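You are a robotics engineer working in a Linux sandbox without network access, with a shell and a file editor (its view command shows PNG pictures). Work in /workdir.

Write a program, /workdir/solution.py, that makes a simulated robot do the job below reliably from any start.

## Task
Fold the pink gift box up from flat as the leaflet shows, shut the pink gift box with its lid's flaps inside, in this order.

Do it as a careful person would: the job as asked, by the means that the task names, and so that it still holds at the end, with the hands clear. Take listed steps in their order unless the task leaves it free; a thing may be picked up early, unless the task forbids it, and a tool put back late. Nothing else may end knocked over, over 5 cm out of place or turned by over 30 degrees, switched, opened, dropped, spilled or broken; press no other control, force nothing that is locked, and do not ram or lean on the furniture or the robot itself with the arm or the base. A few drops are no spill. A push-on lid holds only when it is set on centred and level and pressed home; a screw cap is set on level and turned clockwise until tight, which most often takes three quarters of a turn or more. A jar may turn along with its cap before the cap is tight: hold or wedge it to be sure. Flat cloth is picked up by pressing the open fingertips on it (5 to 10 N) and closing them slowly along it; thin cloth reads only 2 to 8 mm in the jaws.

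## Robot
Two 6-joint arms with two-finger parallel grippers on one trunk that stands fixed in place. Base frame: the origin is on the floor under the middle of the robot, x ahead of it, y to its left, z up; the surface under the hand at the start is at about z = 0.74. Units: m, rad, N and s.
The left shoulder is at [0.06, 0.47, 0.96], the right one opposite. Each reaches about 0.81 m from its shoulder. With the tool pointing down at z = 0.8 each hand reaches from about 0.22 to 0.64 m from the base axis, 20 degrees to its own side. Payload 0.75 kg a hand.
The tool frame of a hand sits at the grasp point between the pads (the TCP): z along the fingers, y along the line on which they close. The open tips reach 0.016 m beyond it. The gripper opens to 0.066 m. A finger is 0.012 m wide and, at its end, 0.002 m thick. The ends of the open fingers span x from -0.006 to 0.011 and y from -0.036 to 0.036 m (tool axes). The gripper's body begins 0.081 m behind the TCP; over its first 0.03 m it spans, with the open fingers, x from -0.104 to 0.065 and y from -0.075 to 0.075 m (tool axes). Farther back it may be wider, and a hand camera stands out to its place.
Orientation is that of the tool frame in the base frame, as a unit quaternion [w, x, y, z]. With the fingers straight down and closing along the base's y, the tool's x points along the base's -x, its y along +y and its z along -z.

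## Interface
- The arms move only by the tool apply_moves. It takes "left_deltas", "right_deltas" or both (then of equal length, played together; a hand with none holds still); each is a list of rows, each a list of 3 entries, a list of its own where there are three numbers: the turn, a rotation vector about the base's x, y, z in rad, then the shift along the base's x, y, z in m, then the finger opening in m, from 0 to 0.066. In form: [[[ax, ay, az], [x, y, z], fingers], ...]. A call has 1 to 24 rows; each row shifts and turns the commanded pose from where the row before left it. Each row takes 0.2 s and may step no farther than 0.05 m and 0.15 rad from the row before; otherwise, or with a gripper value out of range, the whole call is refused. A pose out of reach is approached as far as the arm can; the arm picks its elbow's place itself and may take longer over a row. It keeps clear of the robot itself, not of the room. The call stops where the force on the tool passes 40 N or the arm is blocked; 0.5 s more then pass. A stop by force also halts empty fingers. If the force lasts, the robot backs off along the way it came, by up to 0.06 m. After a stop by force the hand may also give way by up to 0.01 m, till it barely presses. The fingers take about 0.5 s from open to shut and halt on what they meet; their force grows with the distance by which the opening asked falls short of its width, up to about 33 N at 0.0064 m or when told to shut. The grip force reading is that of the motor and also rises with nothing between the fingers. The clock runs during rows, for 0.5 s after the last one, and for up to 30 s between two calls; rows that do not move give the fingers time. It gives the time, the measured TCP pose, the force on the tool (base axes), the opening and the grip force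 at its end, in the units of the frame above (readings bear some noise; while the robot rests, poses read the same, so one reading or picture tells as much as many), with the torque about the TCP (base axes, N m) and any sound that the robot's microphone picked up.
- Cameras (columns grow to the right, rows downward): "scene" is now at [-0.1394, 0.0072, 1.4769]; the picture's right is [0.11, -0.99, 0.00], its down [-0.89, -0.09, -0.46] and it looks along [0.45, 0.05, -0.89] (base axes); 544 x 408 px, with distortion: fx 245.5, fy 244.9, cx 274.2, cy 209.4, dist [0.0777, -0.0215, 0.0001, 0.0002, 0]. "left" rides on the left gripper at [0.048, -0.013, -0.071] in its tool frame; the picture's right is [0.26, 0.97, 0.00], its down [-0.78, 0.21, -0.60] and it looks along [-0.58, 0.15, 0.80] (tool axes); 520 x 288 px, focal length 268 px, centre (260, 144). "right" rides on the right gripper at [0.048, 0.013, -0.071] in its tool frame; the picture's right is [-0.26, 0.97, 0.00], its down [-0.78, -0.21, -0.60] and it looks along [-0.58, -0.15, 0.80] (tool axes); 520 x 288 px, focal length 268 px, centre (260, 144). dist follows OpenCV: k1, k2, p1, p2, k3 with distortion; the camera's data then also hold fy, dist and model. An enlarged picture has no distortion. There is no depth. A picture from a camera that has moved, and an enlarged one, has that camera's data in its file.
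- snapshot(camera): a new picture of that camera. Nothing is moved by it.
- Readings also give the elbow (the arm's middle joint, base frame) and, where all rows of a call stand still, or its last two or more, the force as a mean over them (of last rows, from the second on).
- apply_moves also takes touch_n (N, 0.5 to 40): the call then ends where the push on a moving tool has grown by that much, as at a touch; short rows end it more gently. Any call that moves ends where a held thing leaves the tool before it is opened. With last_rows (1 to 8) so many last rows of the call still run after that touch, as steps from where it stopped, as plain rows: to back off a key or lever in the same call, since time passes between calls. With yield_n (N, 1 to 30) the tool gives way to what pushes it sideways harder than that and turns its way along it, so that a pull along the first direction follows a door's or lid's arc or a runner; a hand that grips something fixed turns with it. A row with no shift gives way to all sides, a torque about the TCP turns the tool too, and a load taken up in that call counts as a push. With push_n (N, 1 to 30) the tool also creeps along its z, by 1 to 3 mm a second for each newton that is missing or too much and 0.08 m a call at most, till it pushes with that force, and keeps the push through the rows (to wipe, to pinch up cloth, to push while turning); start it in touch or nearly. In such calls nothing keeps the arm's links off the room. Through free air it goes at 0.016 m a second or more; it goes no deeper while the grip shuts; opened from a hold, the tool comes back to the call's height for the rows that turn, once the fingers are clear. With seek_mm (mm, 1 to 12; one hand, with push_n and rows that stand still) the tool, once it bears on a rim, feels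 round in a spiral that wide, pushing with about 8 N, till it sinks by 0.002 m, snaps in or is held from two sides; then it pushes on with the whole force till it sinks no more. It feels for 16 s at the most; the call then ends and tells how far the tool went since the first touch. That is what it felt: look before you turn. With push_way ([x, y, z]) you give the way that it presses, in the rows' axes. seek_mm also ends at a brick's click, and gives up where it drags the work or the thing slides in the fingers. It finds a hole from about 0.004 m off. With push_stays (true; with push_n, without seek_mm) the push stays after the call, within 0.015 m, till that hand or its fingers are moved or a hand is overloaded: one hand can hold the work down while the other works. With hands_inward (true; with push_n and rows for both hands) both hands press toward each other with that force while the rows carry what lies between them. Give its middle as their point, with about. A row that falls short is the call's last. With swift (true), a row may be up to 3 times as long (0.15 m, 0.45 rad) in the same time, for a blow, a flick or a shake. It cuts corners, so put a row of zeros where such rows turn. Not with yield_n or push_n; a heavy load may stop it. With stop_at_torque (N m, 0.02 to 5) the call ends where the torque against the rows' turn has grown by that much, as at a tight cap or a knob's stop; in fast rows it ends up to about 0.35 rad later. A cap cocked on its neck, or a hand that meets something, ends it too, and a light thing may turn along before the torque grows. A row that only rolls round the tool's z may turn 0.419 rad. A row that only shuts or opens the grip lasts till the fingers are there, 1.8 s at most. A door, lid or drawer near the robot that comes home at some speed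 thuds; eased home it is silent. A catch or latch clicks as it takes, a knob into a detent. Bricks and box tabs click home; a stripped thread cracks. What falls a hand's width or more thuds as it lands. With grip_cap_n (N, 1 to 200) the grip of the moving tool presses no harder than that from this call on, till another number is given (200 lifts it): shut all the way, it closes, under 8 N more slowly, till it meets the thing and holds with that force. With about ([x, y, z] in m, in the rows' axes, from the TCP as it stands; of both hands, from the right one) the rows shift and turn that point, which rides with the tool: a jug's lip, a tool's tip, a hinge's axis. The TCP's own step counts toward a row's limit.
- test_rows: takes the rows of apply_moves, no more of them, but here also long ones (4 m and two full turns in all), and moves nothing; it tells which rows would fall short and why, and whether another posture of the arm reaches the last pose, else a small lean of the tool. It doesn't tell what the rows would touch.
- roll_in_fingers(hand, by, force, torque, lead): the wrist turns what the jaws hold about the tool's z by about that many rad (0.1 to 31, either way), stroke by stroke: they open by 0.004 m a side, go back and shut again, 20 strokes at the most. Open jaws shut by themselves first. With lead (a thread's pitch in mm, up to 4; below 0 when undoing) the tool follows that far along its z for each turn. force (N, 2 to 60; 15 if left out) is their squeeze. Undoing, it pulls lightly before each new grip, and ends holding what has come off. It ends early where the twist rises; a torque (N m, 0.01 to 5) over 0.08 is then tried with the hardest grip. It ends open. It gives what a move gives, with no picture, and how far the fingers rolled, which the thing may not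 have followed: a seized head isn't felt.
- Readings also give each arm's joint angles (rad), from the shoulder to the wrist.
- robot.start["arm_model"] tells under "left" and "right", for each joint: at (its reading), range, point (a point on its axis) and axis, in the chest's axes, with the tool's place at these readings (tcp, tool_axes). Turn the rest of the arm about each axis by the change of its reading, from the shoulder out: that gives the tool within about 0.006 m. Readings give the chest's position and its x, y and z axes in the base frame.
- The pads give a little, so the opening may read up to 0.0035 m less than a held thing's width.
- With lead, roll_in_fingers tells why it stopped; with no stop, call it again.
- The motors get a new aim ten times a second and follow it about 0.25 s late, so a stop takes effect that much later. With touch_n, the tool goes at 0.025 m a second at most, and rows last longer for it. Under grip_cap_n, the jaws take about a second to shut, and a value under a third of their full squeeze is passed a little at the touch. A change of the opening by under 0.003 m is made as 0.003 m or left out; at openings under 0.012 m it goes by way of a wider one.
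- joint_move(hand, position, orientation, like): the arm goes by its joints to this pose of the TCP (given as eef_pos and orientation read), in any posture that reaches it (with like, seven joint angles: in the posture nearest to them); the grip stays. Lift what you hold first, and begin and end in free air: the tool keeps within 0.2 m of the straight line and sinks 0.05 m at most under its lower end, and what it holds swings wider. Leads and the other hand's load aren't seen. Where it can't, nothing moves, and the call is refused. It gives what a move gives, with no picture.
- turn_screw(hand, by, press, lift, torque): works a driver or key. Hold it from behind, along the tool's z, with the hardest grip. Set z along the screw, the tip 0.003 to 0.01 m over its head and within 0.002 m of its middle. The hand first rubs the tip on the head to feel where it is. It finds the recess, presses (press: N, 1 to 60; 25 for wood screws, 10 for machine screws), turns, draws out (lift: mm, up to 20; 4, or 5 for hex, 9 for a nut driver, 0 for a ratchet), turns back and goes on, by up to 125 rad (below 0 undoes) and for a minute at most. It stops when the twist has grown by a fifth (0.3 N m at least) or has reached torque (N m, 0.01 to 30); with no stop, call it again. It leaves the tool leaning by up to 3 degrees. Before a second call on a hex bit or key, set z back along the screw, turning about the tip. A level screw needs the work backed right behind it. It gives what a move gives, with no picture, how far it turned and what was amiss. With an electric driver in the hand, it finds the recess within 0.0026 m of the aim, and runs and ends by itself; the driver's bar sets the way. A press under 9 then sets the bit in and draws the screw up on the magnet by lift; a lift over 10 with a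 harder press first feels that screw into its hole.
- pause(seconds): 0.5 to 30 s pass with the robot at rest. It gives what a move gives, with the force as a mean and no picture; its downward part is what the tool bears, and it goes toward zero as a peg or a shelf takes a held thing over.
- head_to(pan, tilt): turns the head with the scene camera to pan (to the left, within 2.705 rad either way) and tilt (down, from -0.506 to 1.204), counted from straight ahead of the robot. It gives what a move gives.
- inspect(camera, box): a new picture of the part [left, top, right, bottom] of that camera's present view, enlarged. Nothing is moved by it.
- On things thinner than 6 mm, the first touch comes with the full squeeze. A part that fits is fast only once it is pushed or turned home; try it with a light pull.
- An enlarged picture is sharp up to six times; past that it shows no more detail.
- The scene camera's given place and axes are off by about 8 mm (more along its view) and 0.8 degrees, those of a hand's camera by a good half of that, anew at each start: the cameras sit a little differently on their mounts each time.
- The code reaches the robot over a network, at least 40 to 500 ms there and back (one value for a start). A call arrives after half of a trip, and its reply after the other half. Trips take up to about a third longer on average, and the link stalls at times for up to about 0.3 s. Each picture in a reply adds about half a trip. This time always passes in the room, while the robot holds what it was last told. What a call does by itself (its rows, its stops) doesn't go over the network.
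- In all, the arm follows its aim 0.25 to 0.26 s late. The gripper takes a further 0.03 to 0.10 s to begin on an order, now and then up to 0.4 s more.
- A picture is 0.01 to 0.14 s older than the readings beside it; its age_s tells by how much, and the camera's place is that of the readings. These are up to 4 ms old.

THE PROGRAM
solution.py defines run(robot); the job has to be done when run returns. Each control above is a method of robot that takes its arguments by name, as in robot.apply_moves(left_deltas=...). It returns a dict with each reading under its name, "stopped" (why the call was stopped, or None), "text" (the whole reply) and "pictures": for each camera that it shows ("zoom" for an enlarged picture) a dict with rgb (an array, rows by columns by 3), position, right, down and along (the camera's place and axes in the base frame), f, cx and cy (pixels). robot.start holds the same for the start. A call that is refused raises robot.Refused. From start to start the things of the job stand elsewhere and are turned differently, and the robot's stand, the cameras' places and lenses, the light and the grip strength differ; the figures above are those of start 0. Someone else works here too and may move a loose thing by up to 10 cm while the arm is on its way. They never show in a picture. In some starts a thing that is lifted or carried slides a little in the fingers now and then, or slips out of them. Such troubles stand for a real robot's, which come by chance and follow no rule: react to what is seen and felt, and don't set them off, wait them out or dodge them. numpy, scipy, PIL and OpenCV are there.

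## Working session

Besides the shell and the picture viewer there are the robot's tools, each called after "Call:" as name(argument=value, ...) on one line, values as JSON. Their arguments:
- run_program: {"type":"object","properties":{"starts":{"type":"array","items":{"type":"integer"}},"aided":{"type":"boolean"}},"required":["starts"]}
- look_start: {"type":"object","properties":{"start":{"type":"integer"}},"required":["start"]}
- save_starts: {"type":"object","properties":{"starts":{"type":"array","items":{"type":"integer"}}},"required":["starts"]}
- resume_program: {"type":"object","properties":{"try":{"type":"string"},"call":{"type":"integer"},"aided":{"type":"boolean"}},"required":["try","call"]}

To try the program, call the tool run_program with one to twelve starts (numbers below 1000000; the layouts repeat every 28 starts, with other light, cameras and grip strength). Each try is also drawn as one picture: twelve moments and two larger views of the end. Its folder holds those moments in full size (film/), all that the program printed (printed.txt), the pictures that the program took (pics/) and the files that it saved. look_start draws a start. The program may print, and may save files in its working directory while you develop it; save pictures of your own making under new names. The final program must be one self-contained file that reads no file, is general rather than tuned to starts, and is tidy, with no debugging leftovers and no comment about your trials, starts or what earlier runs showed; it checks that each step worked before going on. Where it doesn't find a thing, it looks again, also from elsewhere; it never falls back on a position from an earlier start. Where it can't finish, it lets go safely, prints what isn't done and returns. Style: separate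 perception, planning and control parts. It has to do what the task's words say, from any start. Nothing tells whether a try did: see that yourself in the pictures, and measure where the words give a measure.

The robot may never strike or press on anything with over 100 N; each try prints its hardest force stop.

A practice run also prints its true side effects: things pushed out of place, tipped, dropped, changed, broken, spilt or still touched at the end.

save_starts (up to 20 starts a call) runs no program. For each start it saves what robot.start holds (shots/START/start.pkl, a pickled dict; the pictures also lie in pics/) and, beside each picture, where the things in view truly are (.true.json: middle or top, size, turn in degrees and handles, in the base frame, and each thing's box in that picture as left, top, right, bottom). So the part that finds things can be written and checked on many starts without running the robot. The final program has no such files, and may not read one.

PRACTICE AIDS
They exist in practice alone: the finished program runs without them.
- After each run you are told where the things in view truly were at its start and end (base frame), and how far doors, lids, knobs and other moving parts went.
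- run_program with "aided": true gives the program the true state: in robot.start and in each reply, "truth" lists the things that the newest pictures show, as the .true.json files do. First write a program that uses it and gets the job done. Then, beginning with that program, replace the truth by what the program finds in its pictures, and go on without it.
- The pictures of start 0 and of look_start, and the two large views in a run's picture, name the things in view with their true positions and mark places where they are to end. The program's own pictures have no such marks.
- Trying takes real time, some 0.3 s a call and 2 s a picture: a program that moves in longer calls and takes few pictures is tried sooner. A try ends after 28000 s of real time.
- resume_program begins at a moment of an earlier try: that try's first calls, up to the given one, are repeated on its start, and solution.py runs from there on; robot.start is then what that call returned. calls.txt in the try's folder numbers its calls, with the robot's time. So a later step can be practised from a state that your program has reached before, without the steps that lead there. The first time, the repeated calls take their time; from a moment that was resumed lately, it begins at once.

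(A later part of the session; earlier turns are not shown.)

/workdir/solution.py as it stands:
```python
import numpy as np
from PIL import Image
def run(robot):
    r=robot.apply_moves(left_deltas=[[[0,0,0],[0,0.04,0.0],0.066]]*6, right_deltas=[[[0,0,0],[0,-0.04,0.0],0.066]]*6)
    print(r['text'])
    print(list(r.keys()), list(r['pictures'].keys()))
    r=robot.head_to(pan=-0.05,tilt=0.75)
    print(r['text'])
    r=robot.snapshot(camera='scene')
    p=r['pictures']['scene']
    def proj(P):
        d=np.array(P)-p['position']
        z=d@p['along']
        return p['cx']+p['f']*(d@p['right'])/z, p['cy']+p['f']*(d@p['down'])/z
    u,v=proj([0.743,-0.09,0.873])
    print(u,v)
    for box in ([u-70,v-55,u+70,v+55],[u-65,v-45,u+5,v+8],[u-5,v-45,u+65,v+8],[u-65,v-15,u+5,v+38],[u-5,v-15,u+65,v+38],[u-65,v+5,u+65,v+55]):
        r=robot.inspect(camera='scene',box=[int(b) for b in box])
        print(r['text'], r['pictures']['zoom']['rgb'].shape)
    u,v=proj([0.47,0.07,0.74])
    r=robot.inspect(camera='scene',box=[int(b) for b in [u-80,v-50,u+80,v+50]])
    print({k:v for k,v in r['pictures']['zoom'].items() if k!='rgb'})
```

View /tmp/a.png

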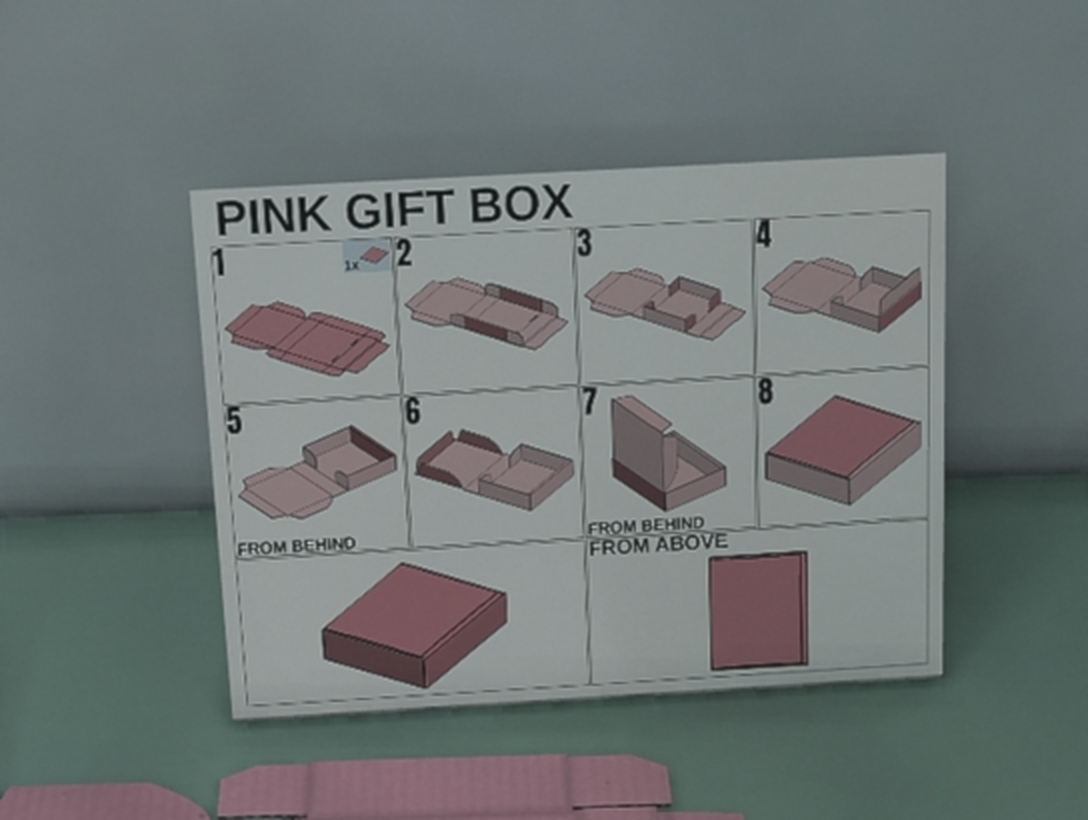

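View /tmp/m.png

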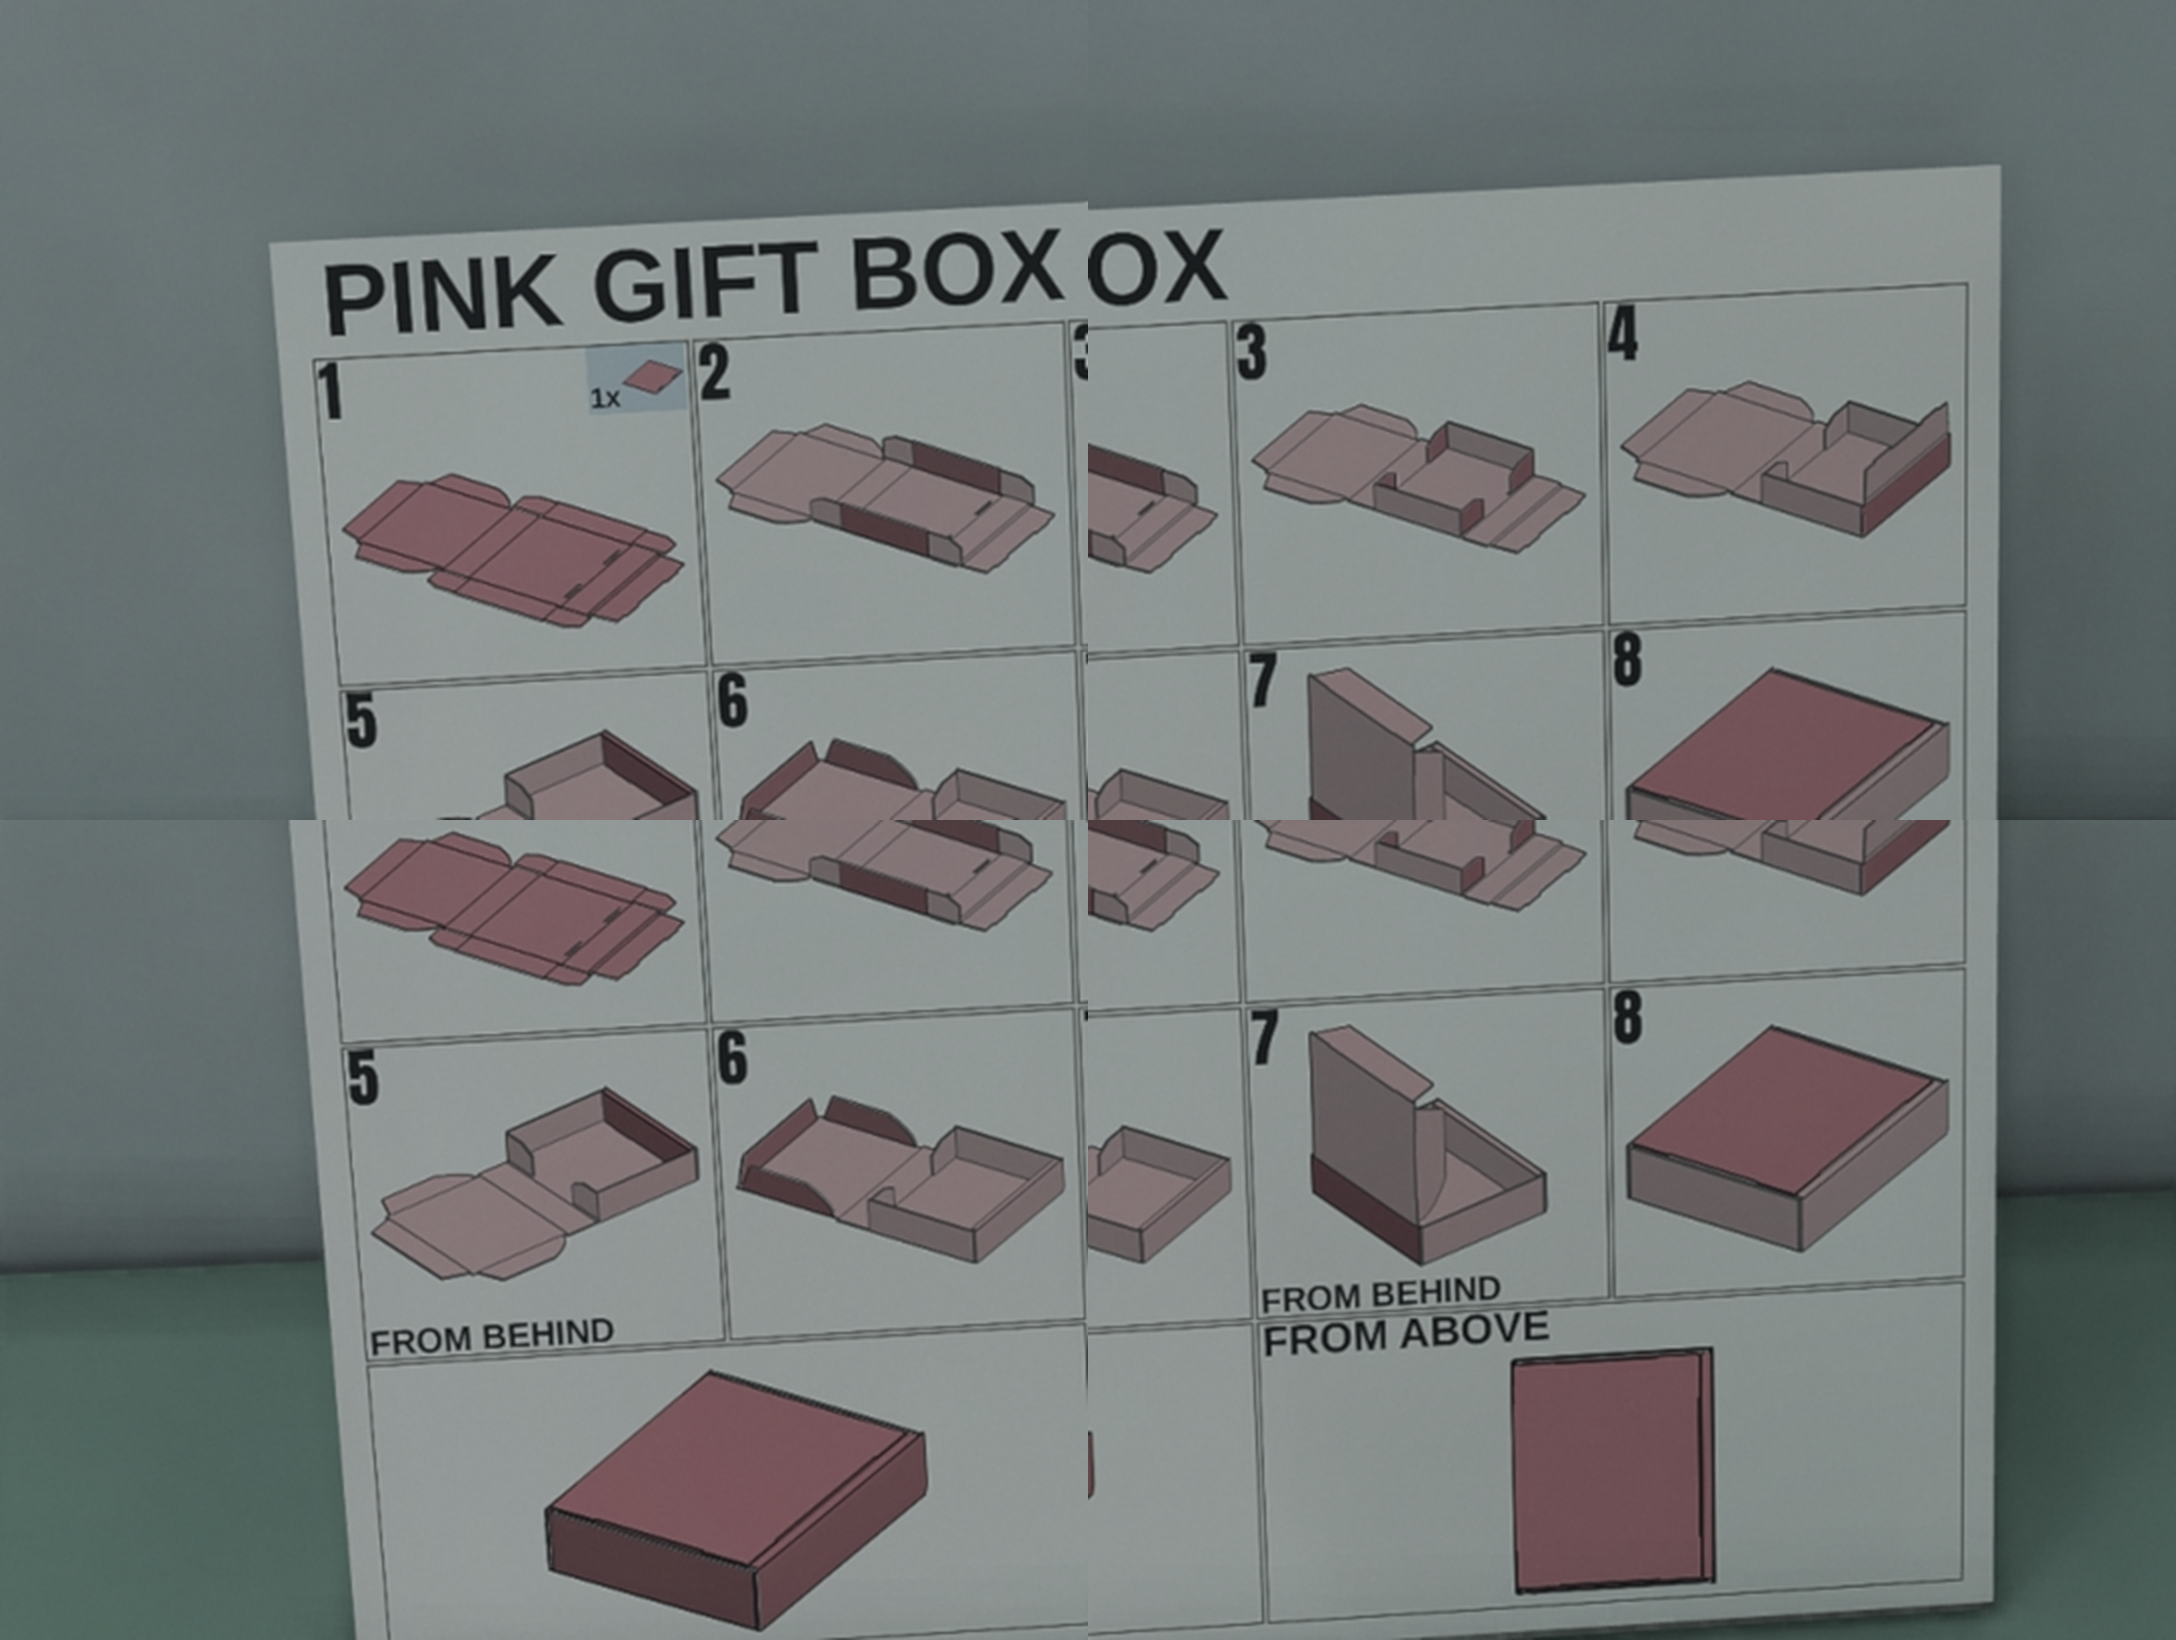

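View /tmp/b.png

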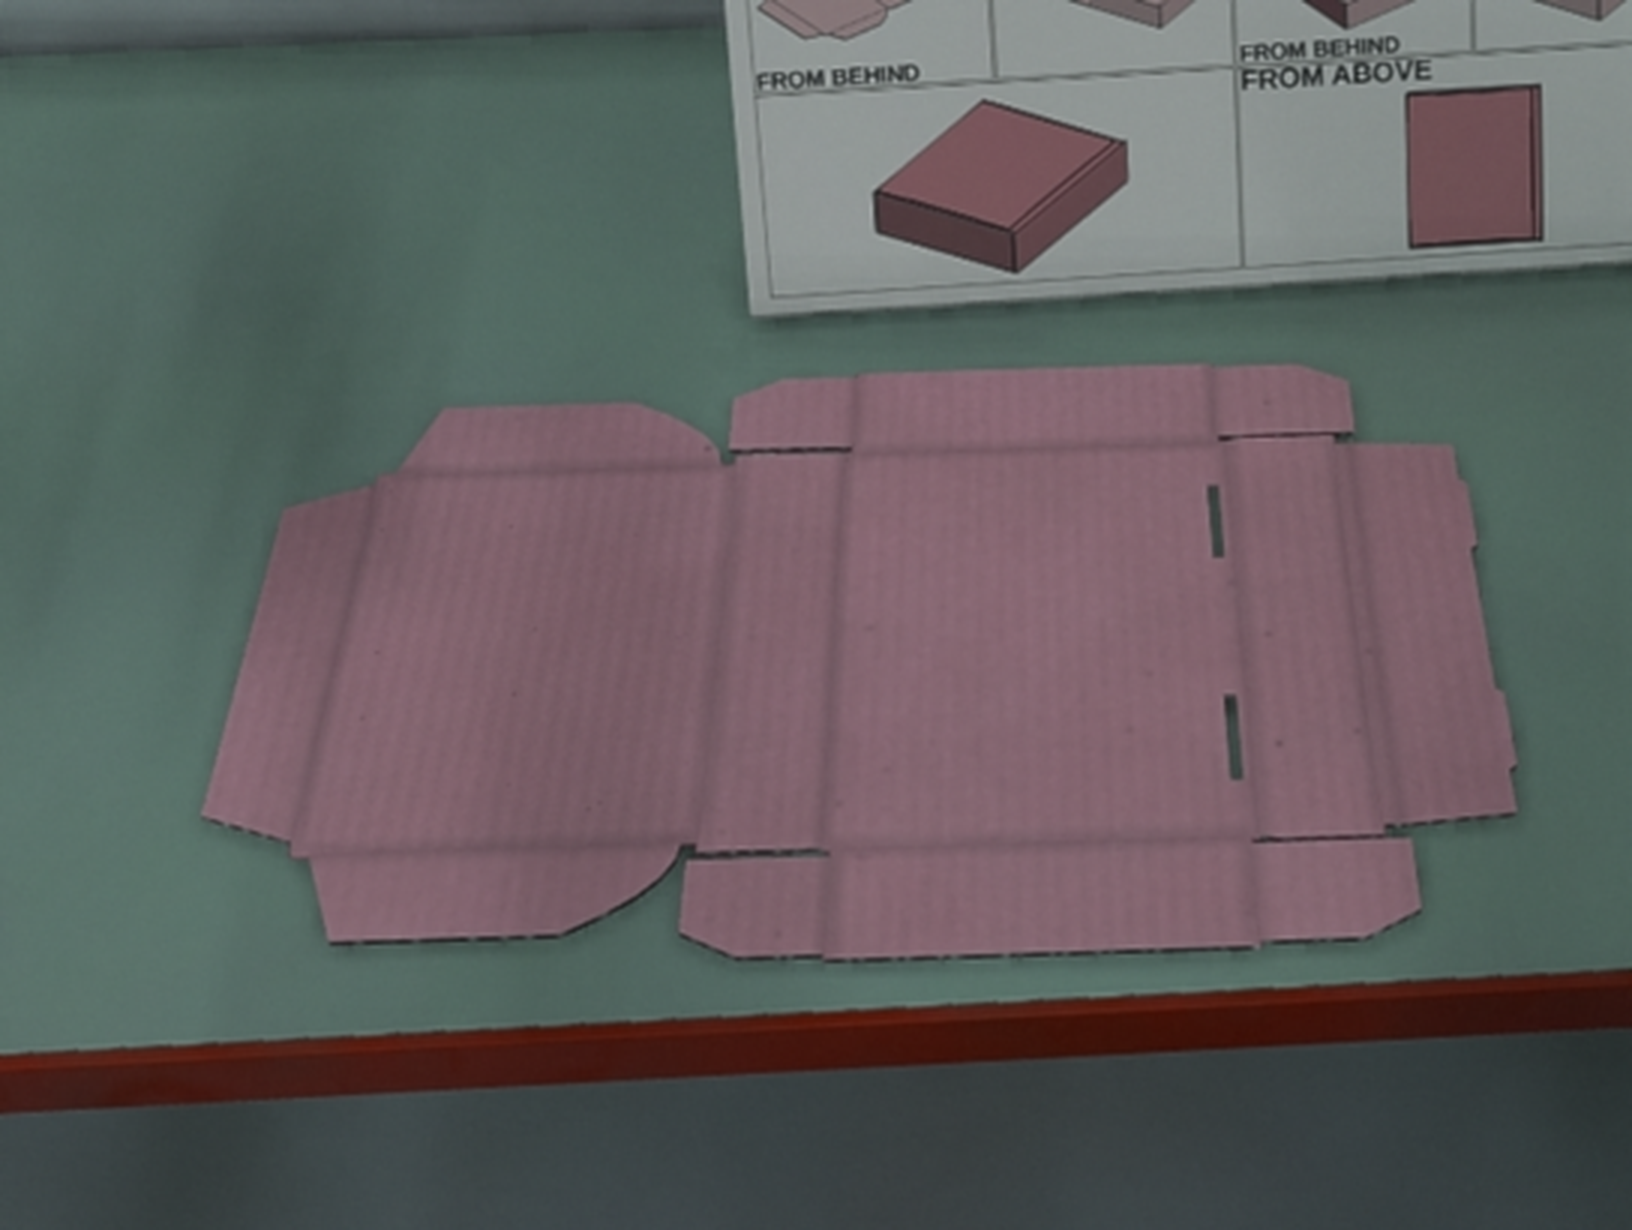

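```bash
mkdir -p /workdir/dev; cd /workdir; cat > dev/geo0.py <<'EOF'
import json,numpy as np,collections
acc=collections.defaultdict(list)
for i in range(20):
    t={x['name'].replace('pink gift box','').strip():x for x in json.load(open(f'shots/{i}/pics/000_scene.true.json'))['things']}
    if 'lid flap' not in t or 'inner wall' not in t: continue
    c=np.array(t['']['centre'])
    d=np.array(t['lid flap']['centre'])-np.array(t['inner wall']['centre'])
    a=np.arctan2(d[1],d[0])-np.pi/2
    R=np.array([[np.cos(a),-np.sin(a),0],[np.sin(a),np.cos(a),0],[0,0,1]])
    print(i,c,round(np.degrees(a),1),end='; ')
    for n,x in t.items():
        if 'pivot' in x:
            acc[n].append(np.r_[R.T@(x['centre']-c),R.T@(x['pivot']-c),R.T@(np.array(x.get('handles',[x['centre']])[0])-c)])
np.set_printoptions(precision=1,suppress=True,linewidth=200)
print()
for n,v in sorted(acc.items()):
    print(f'{n:18s}',np.mean(v,0)*1000,np.std(v,0).max()*1000)
EOF
python3 dev/geo0.py; pip list 2>/dev/null | head -40
```

```text
0 [0.471 0.002 0.741] -1.2; 1 [ 0.488 -0.023  0.741] 10.9; 2 [ 0.483 -0.078  0.741] -176.9; 3 [ 0.467 -0.048  0.741] 0.3; 4 [ 0.491 -0.042  0.741] 4.0; 5 [ 0.48  -0.045  0.741] -2.3; 6 [ 0.472 -0.111  0.741] -1.1; 7 [ 0.457 -0.088  0.741] 1.5; 8 [ 0.472 -0.006  0.741] -13.4; 9 [ 0.452 -0.016  0.741] -8.6; 10 [ 0.463 -0.047  0.741] 20.7; 11 [ 0.431 -0.038  0.741] 8.9; 12 [ 0.474 -0.043  0.741] 18.4; 13 [ 0.454 -0.03   0.741] 17.8; 14 [ 0.463 -0.054  0.741] 3.2; 15 [ 0.469 -0.045  0.741] 11.6; 16 [ 0.443 -0.013  0.741] -7.8; 17 [0.453 0.046 0.741] -169.8; 18 [ 0.462 -0.069  0.741] 0.5; 19 [ 0.454 -0.096  0.741] -11.2; 
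back wall          [-0.  98.2  0.  -0.  76.7  0.  -0.  98.2  0. ] 0.5179165083139109
front wall         [ -0.  -98.3   0.   -0.  -76.6   0.   -0.  -98.3   0. ] 0.4388301727866357
inner wall         [   0.  -147.5    0.    -0.  -126.4    0.     0.1 -160.7    0. ] 0.4404312063064483
left back ear      [-112.9   97.7    0.  -113.8   73.2    0.  -104.1  115.8    0. ] 0.4611492593553023
left front ear     [-113.  -100.3    0.  -113.6  -73.2    0.  -104.  -121.1    0. ] 0.5118612139601163
left lid wing      [-103.2  194.     0.   -87.1  191.5    0.  -114.   203.7    0. ] 0.5335514012322938
left side          [-113.2   -0.1    0.   -91.6    0.1    0.  -113.2   -0.1    0. ] 0.5373555557410735
lid                [ -0.  191.3   0.    0.1 119.6   0.   -0.  191.3   0. ] 0.48886739567531906
lid flap           [  0.  279.8   0.   -0.1 262.7   0.    0.  289.6   0. ] 0.4702637993197936
right back ear     [112.9  97.7   0.  113.9  73.2   0.  108.7 115.9   0. ] 0.5058817184283656
right front ear    [ 113.1 -100.2    0.   113.7  -73.2    0.   108.8 -121.2    0. ] 0.490651152667918
right lid wing     [103.4 194.1   0.   87.  191.4   0.  114.  203.7   0. ] 0.5019866753431408
right side         [113.2  -0.    0.   91.5  -0.    0.  113.2  -0.    0. ] 0.39679533465199285
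wall top           [   0.  -123.2    0.    -0.1 -119.6    0.     0.  -123.2    0. ] 0.4732650134497976
```

```bash
cd /workdir; cat > dev/kin.py <<'EOF'
import numpy as np, pickle
from scipy.spatial.transform import Rotation as Rot
AM=pickle.load(open('/workdir/shots/0/start.pkl','rb'))['arm_model']
def fk(hand,q,all=False):
    m=AM[hand]
    pts=np.array(m['point'],float); R=np.eye(3); t=np.zeros(3); out=[]
    for i in range(7):
        a=np.array(m['axis'][i],float)
        out.append(R@pts[i]+t+[0,0,0.96])
        if np.linalg.norm(a)<.5: continue
        Ri=Rot.from_rotvec(a/np.linalg.norm(a)*(q[i]-m['at'][i])).as_matrix()
        t=t+R@(pts[i]-Ri@pts[i]); R=R@Ri
    p=R@np.array(m['tcp'])+t+[0,0,0.96]; Rt=R@np.array(m['tool_axes']).T
    return (p,Rt,np.array(out)) if all else (p,Rt)
def ik(hand,p,R,q0=None):
    from scipy.optimize import least_squares
    m=AM[hand]; idx=[0,1,3,4,5,6]
    q0=np.array(m['at'] if q0 is None else q0,float)
    lo=np.array(m['range'])[idx,0]; hi=np.array(m['range'])[idx,1]
    def f(x):
        q=np.zeros(7); q[idx]=x
        pp,RR=fk(hand,q)
        return np.r_[pp-p,0.2*Rot.from_matrix(RR@R.T).as_rotvec()]
    s=least_squares(f,np.clip(q0[idx],lo+1e-3,hi-1e-3),bounds=(lo,hi))
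    q=np.zeros(7); q[idx]=s.x
    return q,np.linalg.norm(s.fun)
if __name__=='__main__':
    np.set_printoptions(precision=4,suppress=True,linewidth=200)
    for h in ('left','right'):
        print(h,fk(h,np.zeros(7),True))
        print(fk(h,[0,0,0,np.pi/2,0,0,0],True))
EOF
python3 dev/kin.py; python3 - <<'EOF'
import pickle,numpy as np
for i in range(0,20,4):
    d=pickle.load(open(f'/workdir/shots/{i}/start.pkl','rb'))
    print(d['arm_model']['left']['point'][1],d['arm_model']['right']['point'][1],d['left_eef_pos'],d['right_eef_pos'],d['left_orientation'],d['head pan, tilt'])
EOF
```

```text
left (array([0.1196, 0.47  , 1.7598]), array([[ 1.    ,  0.0008, -0.0007],
       [-0.0008,  1.    ,  0.    ],
       [ 0.0007,  0.0001,  1.    ]]), array([[0.06  , 0.47  , 0.912 ],
       [0.06  , 0.47  , 0.96  ],
       [0.06  , 0.47  , 0.96  ],
       [0.1196, 0.47  , 1.26  ],
       [0.1195, 0.47  , 1.46  ],
       [0.1196, 0.47  , 1.5601],
       [0.1196, 0.47  , 1.6648]]))
(array([0.6193, 0.47  , 1.26  ]), array([[ 0.0007,  0.0001,  1.    ],
       [-0.0008,  1.    ,  0.    ],
       [-1.    , -0.0008,  0.0007]]), array([[0.06  , 0.47  , 0.912 ],
       [0.06  , 0.47  , 0.96  ],
       [0.06  , 0.47  , 0.96  ],
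       [0.1196, 0.47  , 1.26  ],
       [0.3196, 0.47  , 1.26  ],
       [0.4196, 0.47  , 1.26  ],
       [0.5243, 0.47  , 1.26  ]]))
right (array([ 0.1196, -0.47  ,  1.7598]), array([[ 1.    , -0.0008, -0.0007],
       [ 0.0009,  1.    , -0.    ],
       [ 0.0008, -0.    ,  1.    ]]), array([[ 0.06  , -0.47  ,  0.9119],
       [ 0.06  , -0.47  ,  0.96  ],
       [ 0.06  , -0.47  ,  0.96  ],
       [ 0.1195, -0.47  ,  1.2599],
       [ 0.1195, -0.47  ,  1.46  ],
       [ 0.1195, -0.47  ,  1.56  ],
       [ 0.1196, -0.47  ,  1.6647]]))
(array([ 0.6194, -0.4699,  1.2599]), array([[ 0.0008, -0.0001,  1.    ],
       [ 0.0008,  1.    ,  0.    ],
       [-1.    ,  0.0007,  0.0007]]), array([[ 0.06  , -0.47  ,  0.9119],
       [ 0.06  , -0.47  ,  0.96  ],
       [ 0.06  , -0.47  ,  0.96  ],
       [ 0.1195, -0.47  ,  1.2599],
       [ 0.3196, -0.47  ,  1.26  ],
       [ 0.4196, -0.47  ,  1.26  ],
       [ 0.5243, -0.47  ,  1.2598]]))
[0.06, 0.47, 0.0] [0.06, -0.47, 0.0] [0.3354, 0.1097, 0.9845] [0.3873, -0.1519, 0.9683] [-0.004, 0.002, 1.0, 0.007] [0.106, 1.098]
[0.06, 0.47, 0.0] [0.06, -0.47, 0.0] [0.2774, 0.0825, 1.0653] [0.2652, -0.114, 1.072] [-0.003, 0.002, 1.0, 0.008] [-0.258, 0.808]
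[0.06, 0.47, 0.0] [0.06, -0.47, 0.0] [0.3677, 0.1975, 1.0231] [0.2639, -0.1171, 1.0712] [-0.006, 0.002, 1.0, 0.005] [0.354, 0.798]
[0.06, 0.47, 0.0] [0.06, -0.47, 0.0] [0.3432, 0.0813, 1.026] [0.3747, -0.1829, 0.993] [-0.004, 0.002, 1.0, 0.007] [-0.162, 0.805]
[0.06, 0.47, 0.0] [0.06, -0.47, 0.0] [0.3262, 0.1339, 0.9978] [0.3185, -0.1506, 1.0297] [-0.005, 0.002, 1.0, 0.005] [-0.143, 1.0]
```

```bash
cd /workdir; cat > dev/lib0.py <<'EOF'
import numpy as np, pickle, cv2, time
from scipy.spatial.transform import Rotation as Rot
np.set_printoptions(precision=4,suppress=True,linewidth=200)
HANDS=('left','right')
def quatR(q): return Rot.from_quat([q[1],q[2],q[3],q[0]]).as_matrix()
def rv(R): return Rot.from_matrix(R).as_rotvec()
def Rv(v): return Rot.from_rotvec(np.asarray(v,float)).as_matrix()
def unit(v): v=np.asarray(v,float); return v/np.linalg.norm(v)
def frame(z,y):
    z=unit(z); y=np.asarray(y,float); y=unit(y-z*(y@z)); return np.c_[np.cross(y,z),y,z]
DOWN=frame([0,0,-1],[0,1,0])
class Ctl:
    def __init__(s,robot,state=None):
        s.robot=robot; s.r=robot.start; s.log=[]; s.n=0
        s.cmd={h:[np.array(s.r[h+'_eef_pos']),quatR(s.r[h+'_orientation']),0.066] for h in HANDS}
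        if state:
            s.n=state['n']; s.cmd={h:[np.array(v[0]),np.array(v[1]),v[2]] for h,v in state['cmd'].items()}
    def call(s,name,**k):
        r=getattr(s.robot,name)(**k); s.n+=1
        if 'left_eef_pos' in r: s.r=r
        s.last=r
        s.log.append(dict(n=s.n,name=name,args=k,r={a:b for a,b in r.items() if a!='pictures'},cmd=None))
        s.note()
        return r
    def note(s): s.log[-1]['cmd']={h:[v[0].tolist(),v[1].tolist(),v[2]] for h,v in s.cmd.items()}
    def save(s): pickle.dump(s.log,open('log.pkl','wb'))
    def pos(s,h): return np.array(s.r[h+'_eef_pos'])
    def rot(s,h): return quatR(s.r[h+'_orientation'])
    def force(s,h): return np.array(s.r[h+'_wrist_force'])
    def show(s,h,tag=''):
        print(s.n,tag,h[0],'p',s.pos(h),'err',np.round((s.pos(h)-s.cmd[h][0])*1000,1),'rot',np.round(np.degrees(rv(s.rot(h)@s.cmd[h][1].T)),1),'F',s.force(h),'w',s.r[h+'_gripper_width'],s.r.get('stopped') or '')
    def go(s,step=0.04,turn=0.13,wait=0,**kw):
        paths={h:kw.pop(h) for h in HANDS if h in kw}
        paths={h:(p if isinstance(p,list) else [p]) for h,p in paths.items()}
        cur={h:list(s.cmd[h]) for h in paths}; poses={h:[] for h in paths}
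        for i in range(max(len(p) for p in paths.values())):
            tg={}
            for h,p in paths.items():
                w=p[min(i,len(p)-1)]; w=list(w)+[None]*(3-len(w))
                tg[h]=[cur[h][j] if w[j] is None else (np.array(w[j],float) if j<2 else w[j]) for j in range(3)]
            n=max(1,*[int(np.ceil(max(np.linalg.norm(tg[h][0]-cur[h][0])/step,np.linalg.norm(rv(tg[h][1]@cur[h][1].T))/turn)-1e-6)) for h in paths])
            for h in paths:
                d=rv(tg[h][1]@cur[h][1].T)
                for k in range(1,n+1): poses[h].append([cur[h][0]+(tg[h][0]-cur[h][0])*k/n,Rv(d*k/n)@cur[h][1],tg[h][2]])
                cur[h]=tg[h]
        for h in paths: poses[h]+= [poses[h][-1]]*wait
        N=len(next(iter(poses.values())))
        for a in range(0,N,24):
            args={}
            for h in paths:
                rows=[]
                for p in poses[h][a:a+24]:
                    rows.append([rv(p[1]@s.cmd[h][1].T).tolist(),(p[0]-s.cmd[h][0]).tolist(),float(p[2])]); s.cmd[h]=list(p)
                args[h+'_deltas']=rows
            r=s.call('apply_moves',**args,**kw)
            if r['stopped']: break
        return r
    def snap(s,cam): return s.call('snapshot',camera=cam)['pictures'][cam]
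    def truth(s):
        t=s.last.get('truth'); 
        if isinstance(t,dict): t=t.get('things',t)
        return {x['name'].replace('pink gift box','').strip():x for x in (t or [])}
EOF
cat > dev/e1.py <<'EOF'
def run(robot):
    c=Ctl(robot)
    import os; print(os.getcwd(), os.listdir('.'))
    try:
        for i in range(3):
            c.go(left=(None,),right=(None,)); c.show('left'); c.show('right')
        c.go(left=([0.36,0.25,0.95],DOWN),right=([0.36,-0.25,0.95],DOWN)); c.show('left'); c.show('right')
        for i in range(2):
            c.go(left=(None,)); c.show('left')
        c.go(left=([0.36,0.10,0.93],DOWN)); c.show('left')
        c.snap('left'); print(c.last['text']); print(type(c.last.get('truth')))
        c.go(left=([0.36,0.10,0.83],DOWN)); c.show('left')
        c.snap('left')
        c.go(left=(None,None,0.03),wait=3); c.show('left'); c.snap('left')
        c.go(left=(None,None,0.0),wait=3); c.show('left'); c.snap('left')
        for d in ([.002,0,0],[.002,0,0],[.002,0,0],[-.002,0,0],[-.002,0,0],[-.002,0,0],[0,0,-.002],[0,0,-.002],[0,0,-.002],[0,0,.002],[0,0,.002],[0,0,.002]):
            c.go(left=(c.cmd['left'][0]+d,)); c.show('left')
        c.go(left=([0.40,0.15,0.785],DOWN)); c.show('left')
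        for i in range(14):
            c.go(left=(c.cmd['left'][0]+[0,0,-.003],)); c.show('left')
        print(c.r['text'])
    finally: c.save()
EOF
cat dev/lib0.py dev/e1.py > solution.py
```

```text
(no output)
```

Call:
run_program(starts=[0], aided=true)

```text
start 0: the program ran to its end; ended at 40 s after 41 calls; force stops 0; side effects: gift box lid is still touched; picture: runs/004_start0/film.png
truly, at the start (base frame, m): pink gift box middle [0.471, 0.002, 0.741], turned -1.0 degrees; pink gift box left front ear middle [0.356, -0.096, 0.741], turned to -0.0 degrees (shut 90.0, open 0.0); pink gift box inner wall middle [0.468, -0.146, 0.741], turned to 0.0 degrees (shut 90.0, open 0.0); pink gift box wall top middle [0.468, -0.122, 0.741], turned to -0.0 degrees (shut 90.0, open 0.0); pink gift box left back ear middle [0.36, 0.102, 0.741], turned to 0.0 degrees (shut 90.0, open 0.0); pink gift box front wall middle [0.469, -0.097, 0.741], turned to -0.0 degrees (shut 90.0, open 0.0); pink gift box left lid wing middle [0.372, 0.198, 0.741], turned to 0.0 degrees (shut 90.0, open 0.0); pink gift box left side middle [0.358, 0.004, 0.741], turned to 0.0 degrees (shut 90.0, open 0.0); pink gift box back wall middle [0.473, 0.1, 0.741], turned to -0.0 degrees (shut 90.0, open 0.0); pink gift box lid middle [0.475, 0.193, 0.741], turned to 0.0 degrees (shut 90.0, open 0.0); pink gift box right front ear middle [0.582, -0.101, 0.741], turned to -0.0 degrees (shut 90.0, open 0.0); pink gift box lid flap middle [0.477, 0.281, 0.741], turned to 0.0 degrees (shut 90.0, open 0.0); pink gift box right side middle [0.584, -0.001, 0.741], turned to 0.0 degrees (shut 90.0, open 0.0); pink gift box right back ear middle [0.586, 0.097, 0.741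], turned to 0.0 degrees (shut 90.0, open 0.0); pink gift box right lid wing middle [0.579, 0.193, 0.741], turned to 0.0 degrees (shut 90.0, open 0.0); leaflet middle [0.743, -0.09, 0.873], turned -89.0 degrees
truly, at the end (base frame, m): pink gift box middle [0.472, 0.0, 0.742], turned -1.0 degrees; pink gift box left back ear middle [0.362, 0.1, 0.742], turned to 0.0 degrees (shut 90.0, open 0.0); pink gift box left lid wing middle [0.374, 0.196, 0.742], turned to 0.5 degrees (shut 90.0, open 0.0); pink gift box back wall middle [0.475, 0.098, 0.741], turned to -0.2 degrees (shut 90.0, open 0.0); pink gift box lid middle [0.477, 0.191, 0.741], turned to 0.2 degrees (shut 90.0, open 0.0); pink gift box left side middle [0.359, 0.003, 0.741], turned to 0.0 degrees (shut 90.0, open 0.0); pink gift box lid flap middle [0.479, 0.28, 0.742], turned to 0.0 degrees (shut 90.0, open 0.0); pink gift box right lid wing middle [0.581, 0.191, 0.742], turned to 0.0 degrees (shut 90.0, open 0.0); pink gift box right back ear middle [0.588, 0.095, 0.742], turned to 0.0 degrees (shut 90.0, open 0.0); pink gift box right side middle [0.586, -0.003, 0.742], turned to -0.0 degrees (shut 90.0, open 0.0); pink gift box left front ear middle [0.357, -0.098, 0.741], turned to 0.0 degrees (shut 90.0, open 0.0); pink gift box front wall middle [0.47, -0.098, 0.742], turned to 0.0 degrees (shut 90.0, open 0.0); pink gift box inner wall middle [0.469, -0.148, 0.742], turned to -0.0 degrees (shut 90.0, open 0.0); pink gift box wall top middle [0.469, -0.123, 0.742], turned to -0.0 degrees (shut 90.0, open 0.0); pink gift box right front ear middle [0.583, -0.103, 0.742], turned to -0.0 degrees (shut 90.0, open 0.0); leaflet middle [0.743, -0.09, 0.873], turned -89.0 degrees
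truly, parts that move: pink gift box left front ear turns from 90 (shut) to 0 (open) degrees: -0 at the start, -0 to -0 on the way, 0 at the end; pink gift box inner wall turns from 90 (shut) to 0 (open) degrees: 0 at the start, 0 to 0 on the way, -0 at the end; pink gift box wall top turns from 90 (shut) to 0 (open) degrees: -0 at the start, -0 to -0 on the way, -0 at the end; pink gift box left back ear turns from 90 (shut) to 0 (open) degrees: 0 at the start, 0 to 0 on the way, 0 at the end; pink gift box front wall turns from 90 (shut) to 0 (open) degrees: -0 at the start, -0 to -0 on the way, 0 at the end; pink gift box left lid wing turns from 90 (shut) to 0 (open) degrees: 0 at the start, 0 to 0.5 on the way, 0.5 at the end; pink gift box left side turns from 90 (shut) to 0 (open) degrees: 0 at the start, 0 to 0 on the way, 0 at the end; pink gift box back wall turns from 90 (shut) to 0 (open) degrees: -0 at the start, -0.2 to -0 on the way, -0.2 at the end
6 0.1016 0.8269] err [-1.4  1.6 -1.1] rot [-0.3 -0.1  0.1] F [-1.9  3.1 -0.1] w 0.0 
26  l p [0.3581 0.1023 0.8269] err [-1.9  2.3 -3.1] rot [-0.1  0.   0.1] F [-0.6  0.1 -1.1] w 0.0 
27  l p [0.3994 0.1483 0.792 ] err [-0.6 -1.7  7. ] rot [-0.6 -0.5  0.3] F [ 0.6 -0.7  3.1] w 0.0 
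28  l p [0.3985 0.1491 0.7883] err [-1.5 -0.9  6.3] rot [-0.6 -0.5  0.2] F [ 0.7 -1.   3.1] w 0.0 
29  l p [0.3987 0.149  0.7854] err [-1.3 -1.   6.4] rot [-0.6 -0.5  0.1] F [ 0.  -2.1  3.3] w 0.0 
30  l p [0.3982 0.1496 0.7815] err [-1.8 -0.4  5.5] rot [-0.5 -0.3  0.1] F [-0.5  0.6  3.2] w 0.0 
31  l p [0.3982 0.1495 0.7777] err [-1.8 -0.5  4.7] rot [-0.3 -0.3  0.1] F [-0.8 -0.1  3.2] w 0.0 
32  l p [0.3985 0.1492 0.7758] err [-1.5 -0.8  5.8] rot [-0.5 -0.3  0.1] F [0.1 0.2 3.8] w 0.0 
33  l p [0.3986 0.1493 0.7731] err [-1.4 -0.7  6.1] rot [-0.6 -0.3  0.1] F [ 0.7 -1.6  3.2] w 0.0 
34  l p [0.3985 0.1492 0.7704] err [-1.5 -0.8  6.4] rot [-0.6 -0.3  0.1] F [ 0.3 -0.4  3.4] w 0.0 
35  l p [0.3984 0.1494 0.7668] err [-1.6 -0.6  5.8] rot [-0.6 -0.3  0.1] F [ 1.  -1.9  3.3] w 0.0 
36  l p [0.3984 0.1501 0.763 ] err [-1.6  0.1  5. ] rot [-0.5 -0.3  0.1] F [-0.1  0.6  3.5] w 0.0 
37  l p [0.3983 0.1501 0.7598] err [-1.7  0.1  4.8] rot [-0.5 -0.3  0.1] F [-0.6  1.   4.1] w 0.0 
38  l p [0.3985 0.15   0.7595] err [-1.5  0.   7.5] rot [-0.5 -0.3  0. ] F [-1.9  2.2  8.5] w 0.0 
39  l p [0.3991 0.1495 0.7594] err [-0.9 -0.5 10.4] rot [-0.7 -0.5 -0.1] F [-2.4  2.4 12.6] w 0.0 
40  l p [0.4    0.1489 0.7592] err [ 0.  -1.1 13.2] rot [-0.9 -0.7 -0.2] F [-4.1  2.7 17.9] w 0.0 
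41  l p [0.4002 0.1487 0.7591] err [ 0.2 -1.3 16.1] rot [-0.9 -0.8 -0.2] F [-6.4  6.3 22.9] w 0.0 
t: 40.3
left_eef_pos: [0.4002, 0.1487, 0.7591]
left_orientation: [0.007, 0.002, 1.0, -0.008]
left_wrist_force: [-6.4, 6.3, 22.9]
left_moment: [0.28, 0.4, -0.06]
left_gripper_width: 0.0
left_finger_force: 26.0
left_joint angles: [0.756, 0.686, 0.0, 1.593, 0.003, 0.841, 0.749]
left_elbow: [0.232, 0.3078, 1.1539]
right_eef_pos: [0.3582, -0.2492, 0.9508]
right_orientation: [-0.002, 0.002, 1.0, -0.002]
right_wrist_force: [1.2, 0.5, -0.2]
right_moment: [-0.04, 0.02, -0.03]
right_gripper_width: 0.0659
right_finger_force: 0.1
right_joint angles: [0.639, 0.103, 0.0, 1.815, 0.0, 1.229, 0.641]
right_elbow: [0.132, -0.4159, 1.2522]
left joints allow a turn about the tool's z of: [3.665, -2.269]
chest position: [-0.0005, 0.0001, 0.96]
chest axes: [[1.0, 0.0, 0.0004], [0.0, 1.0, 0.0], [-0.0004, 0.0, 1.0]]
head pan, tilt: [0.106, 1.098]
```

```bash
cd /workdir; head -34 runs/004_start0/printed.txt | cut -c1-200; ls runs/004_start0 runs/004_start0/pics; python3 -c "
from PIL import Image
import glob
fs=sorted(glob.glob('runs/004_start0/pics/0[0-9][0-9]_left.png'))[1:]
W=Image.new('RGB',(1040*2,576*2))
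for k,f in enumerate(fs):
    W.paste(Image.open(f).resize((1040,576),Image.LANCZOS),((k%2)*1040,(k//2)*576))
W.save('/tmp/m.png')"
```

```text
/workdir/runs/004_start0 ['.link', 'solution.py', 'printed.txt', 'pics']
1  l p [0.3354 0.1097 0.9844] err [ 0.   0.  -0.1] rot [0. 0. 0.] F [-0.3 -0.3  0.5] w 0.0659 
1  r p [ 0.3874 -0.1523  0.9684] err [ 0.1 -0.4  0.1] rot [-0.1 -0.   0. ] F [-3.2 -3.2 -2.3] w 0.0659 
2  l p [0.3354 0.1097 0.9844] err [ 0.   0.  -0.1] rot [0. 0. 0.] F [-0.7  0.2 -0.7] w 0.0659 
2  r p [ 0.3874 -0.1523  0.9685] err [ 0.1 -0.4  0.2] rot [-0.1 -0.   0. ] F [-4.4 -2.8 -2.1] w 0.0659 
3  l p [0.3354 0.1097 0.9844] err [ 0.   0.  -0.1] rot [0. 0. 0.] F [-0.5 -0.6  0.5] w 0.0659 
3  r p [ 0.3875 -0.1523  0.9685] err [ 0.2 -0.4  0.2] rot [-0.1 -0.   0. ] F [-2.8 -2.8 -1.6] w 0.0659 
4  l p [0.3569 0.248  0.9474] err [-3.1 -2.  -2.6] rot [0.  0.3 0.3] F [ 8.  -6.  -0.4] w 0.0659 
4  r p [ 0.3597 -0.247   0.9496] err [-0.3  3.  -0.4] rot [-0.3  0.3 -0.1] F [8.3 6.  0.5] w 0.0659 
5  l p [0.3563 0.2482 0.9467] err [-3.7 -1.8 -3.3] rot [-0.1  0.3  0.2] F [ 7.7 -6.1  0.7] w 0.0659 
6  l p [0.3562 0.2483 0.9467] err [-3.8 -1.7 -3.3] rot [-0.1  0.3  0.2] F [ 6.9 -6.4  0.6] w 0.0659 
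7  l p [0.3553 0.1009 0.9338] err [-4.7  0.9  3.8] rot [-0.3  0.  -0.1] F [-6.6  7.2 -2.1] w 0.0659 
taken
<class 'list'>
9  l p [0.357  0.1002 0.8336] err [-3.   0.2  3.6] rot [-0.6 -0.3  0.1] F [ 1.2 -1.5  3.1] w 0.0659 
11  l p [0.3566 0.1013 0.8312] err [-3.4  1.3  1.2] rot [-0.6 -0.2  0.1] F [ 1.4 -2.   2.9] w 0.03 
13  l p [0.3565 0.1017 0.8305] err [-3.5  1.7  0.5] rot [-0.5 -0.2  0.1] F [-1.6  2.   2.3] w 0.0 
15  l p [0.3567 0.1021 0.8297] err [-5.3  2.1 -0.3] rot [-0.2 -0.1  0.1] F [-6.2  7.9  0.7] w 0.0 
16  l p [0.3587 0.1019 0.8304] err [-5.3  1.9  0.4] rot [-0.2 -0.1  0.1] F [-7.1  8.5  0.9] w 0.0 
17  l p [0.3613 0.1013 0.8304] err [-4.7  1.3  0.4] rot [-0.2 -0.1  0.2] F [-6.3  8.6  0.8] w 0.0 
18  l p [0.3615 0.1012 0.8304] err [-2.5  1.2  0.4] rot [-0.2 -0.1  0.2] F [-3.5  3.7  0.7] w 0.0 
19  l p [0.3615 0.1013 0.8304] err [-0.5  1.3  0.4] rot [-0.2 -0.1  0.2] F [ 0.4 -1.5  0. ] w 0.0 
20  l p [0.361  0.101  0.8303] err [1.  1.  0.3] rot [-0.2 -0.1  0.2] F [ 3.3 -3.1  0.9] w 0.0 
21  l p [0.3604 0.1006 0.8297] err [0.4 0.6 1.7] rot [-0.3 -0.1  0.1] F [ 2.9 -3.3  1.5] w 0.0 
22  l p [0.3601 0.1    0.8291] err [0.1 0.  3.1] rot [-0.5 -0.2  0.1] F [ 2.3 -2.6  2.3] w 0.0 
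23  l p [0.36   0.1002 0.8281] err [0.  0.2 4.1] rot [-0.6 -0.3  0.1] F [ 1.1 -2.2  3. ] w 0.0 
24  l p [0.3589 0.1013 0.827 ] err [-1.1  1.3  1. ] rot [-0.3 -0.2  0.1] F [ 3.  -2.1  2.4] w 0.0 
25  l p [0.3586 0.1016 0.8269] err [-1.4  1.6 -1.1] rot [-0.3 -0.1  0.1] F [-1.9  3.1 -0.1] w 0.0 
26  l p [0.3581 0.1023 0.8269] err [-1.9  2.3 -3.1] rot [-0.1  0.   0.1] F [-0.6  0.1 -1.1] w 0.0 
27  l p [0.3994 0.1483 0.792 ] err [-0.6 -1.7  7. ] rot [-0.6 -0.5  0.3] F [ 0.6 -0.7  3.1] w 0.0 
28  l p [0.3985 0.1491 0.7883] err [-1.5 -0.9  6.3] rot [-0.6 -0.5  0.2] F [ 0.7 -1.   3.1] w 0.0 
29  l p [0.3987 0.149  0.7854] err [-1.3 -1.   6.4] rot [-0.6 -0.5  0.1] F [ 0.  -2.1  3.3] w 0.0 
30  l p [0.3982 0.1496 0.7815] err [-1.8 -0.4  5.5] rot [-0.5 -0.3  0.1] F [-0.5  0.6  3.2] w 0.0 
31  l p [0.3982 0.1495 0.7777] err [-1.8 -0.5  4.7] rot [-0.3 -0.3  0.1] F [-0.8 -0.1  3.2] w 0.0 
runs/004_start0:
calls.txt
film
film.png
log.pkl
pics
printed.txt
solution.py

runs/004_start0/pics:
000_left.json
000_left.png
000_right.json
000_right.png
000_scene.json
000_scene.png
009_left.json
009_left.png
011_left.json
011_left.png
014_left.json
014_left.png
016_left.json
016_left.png
```

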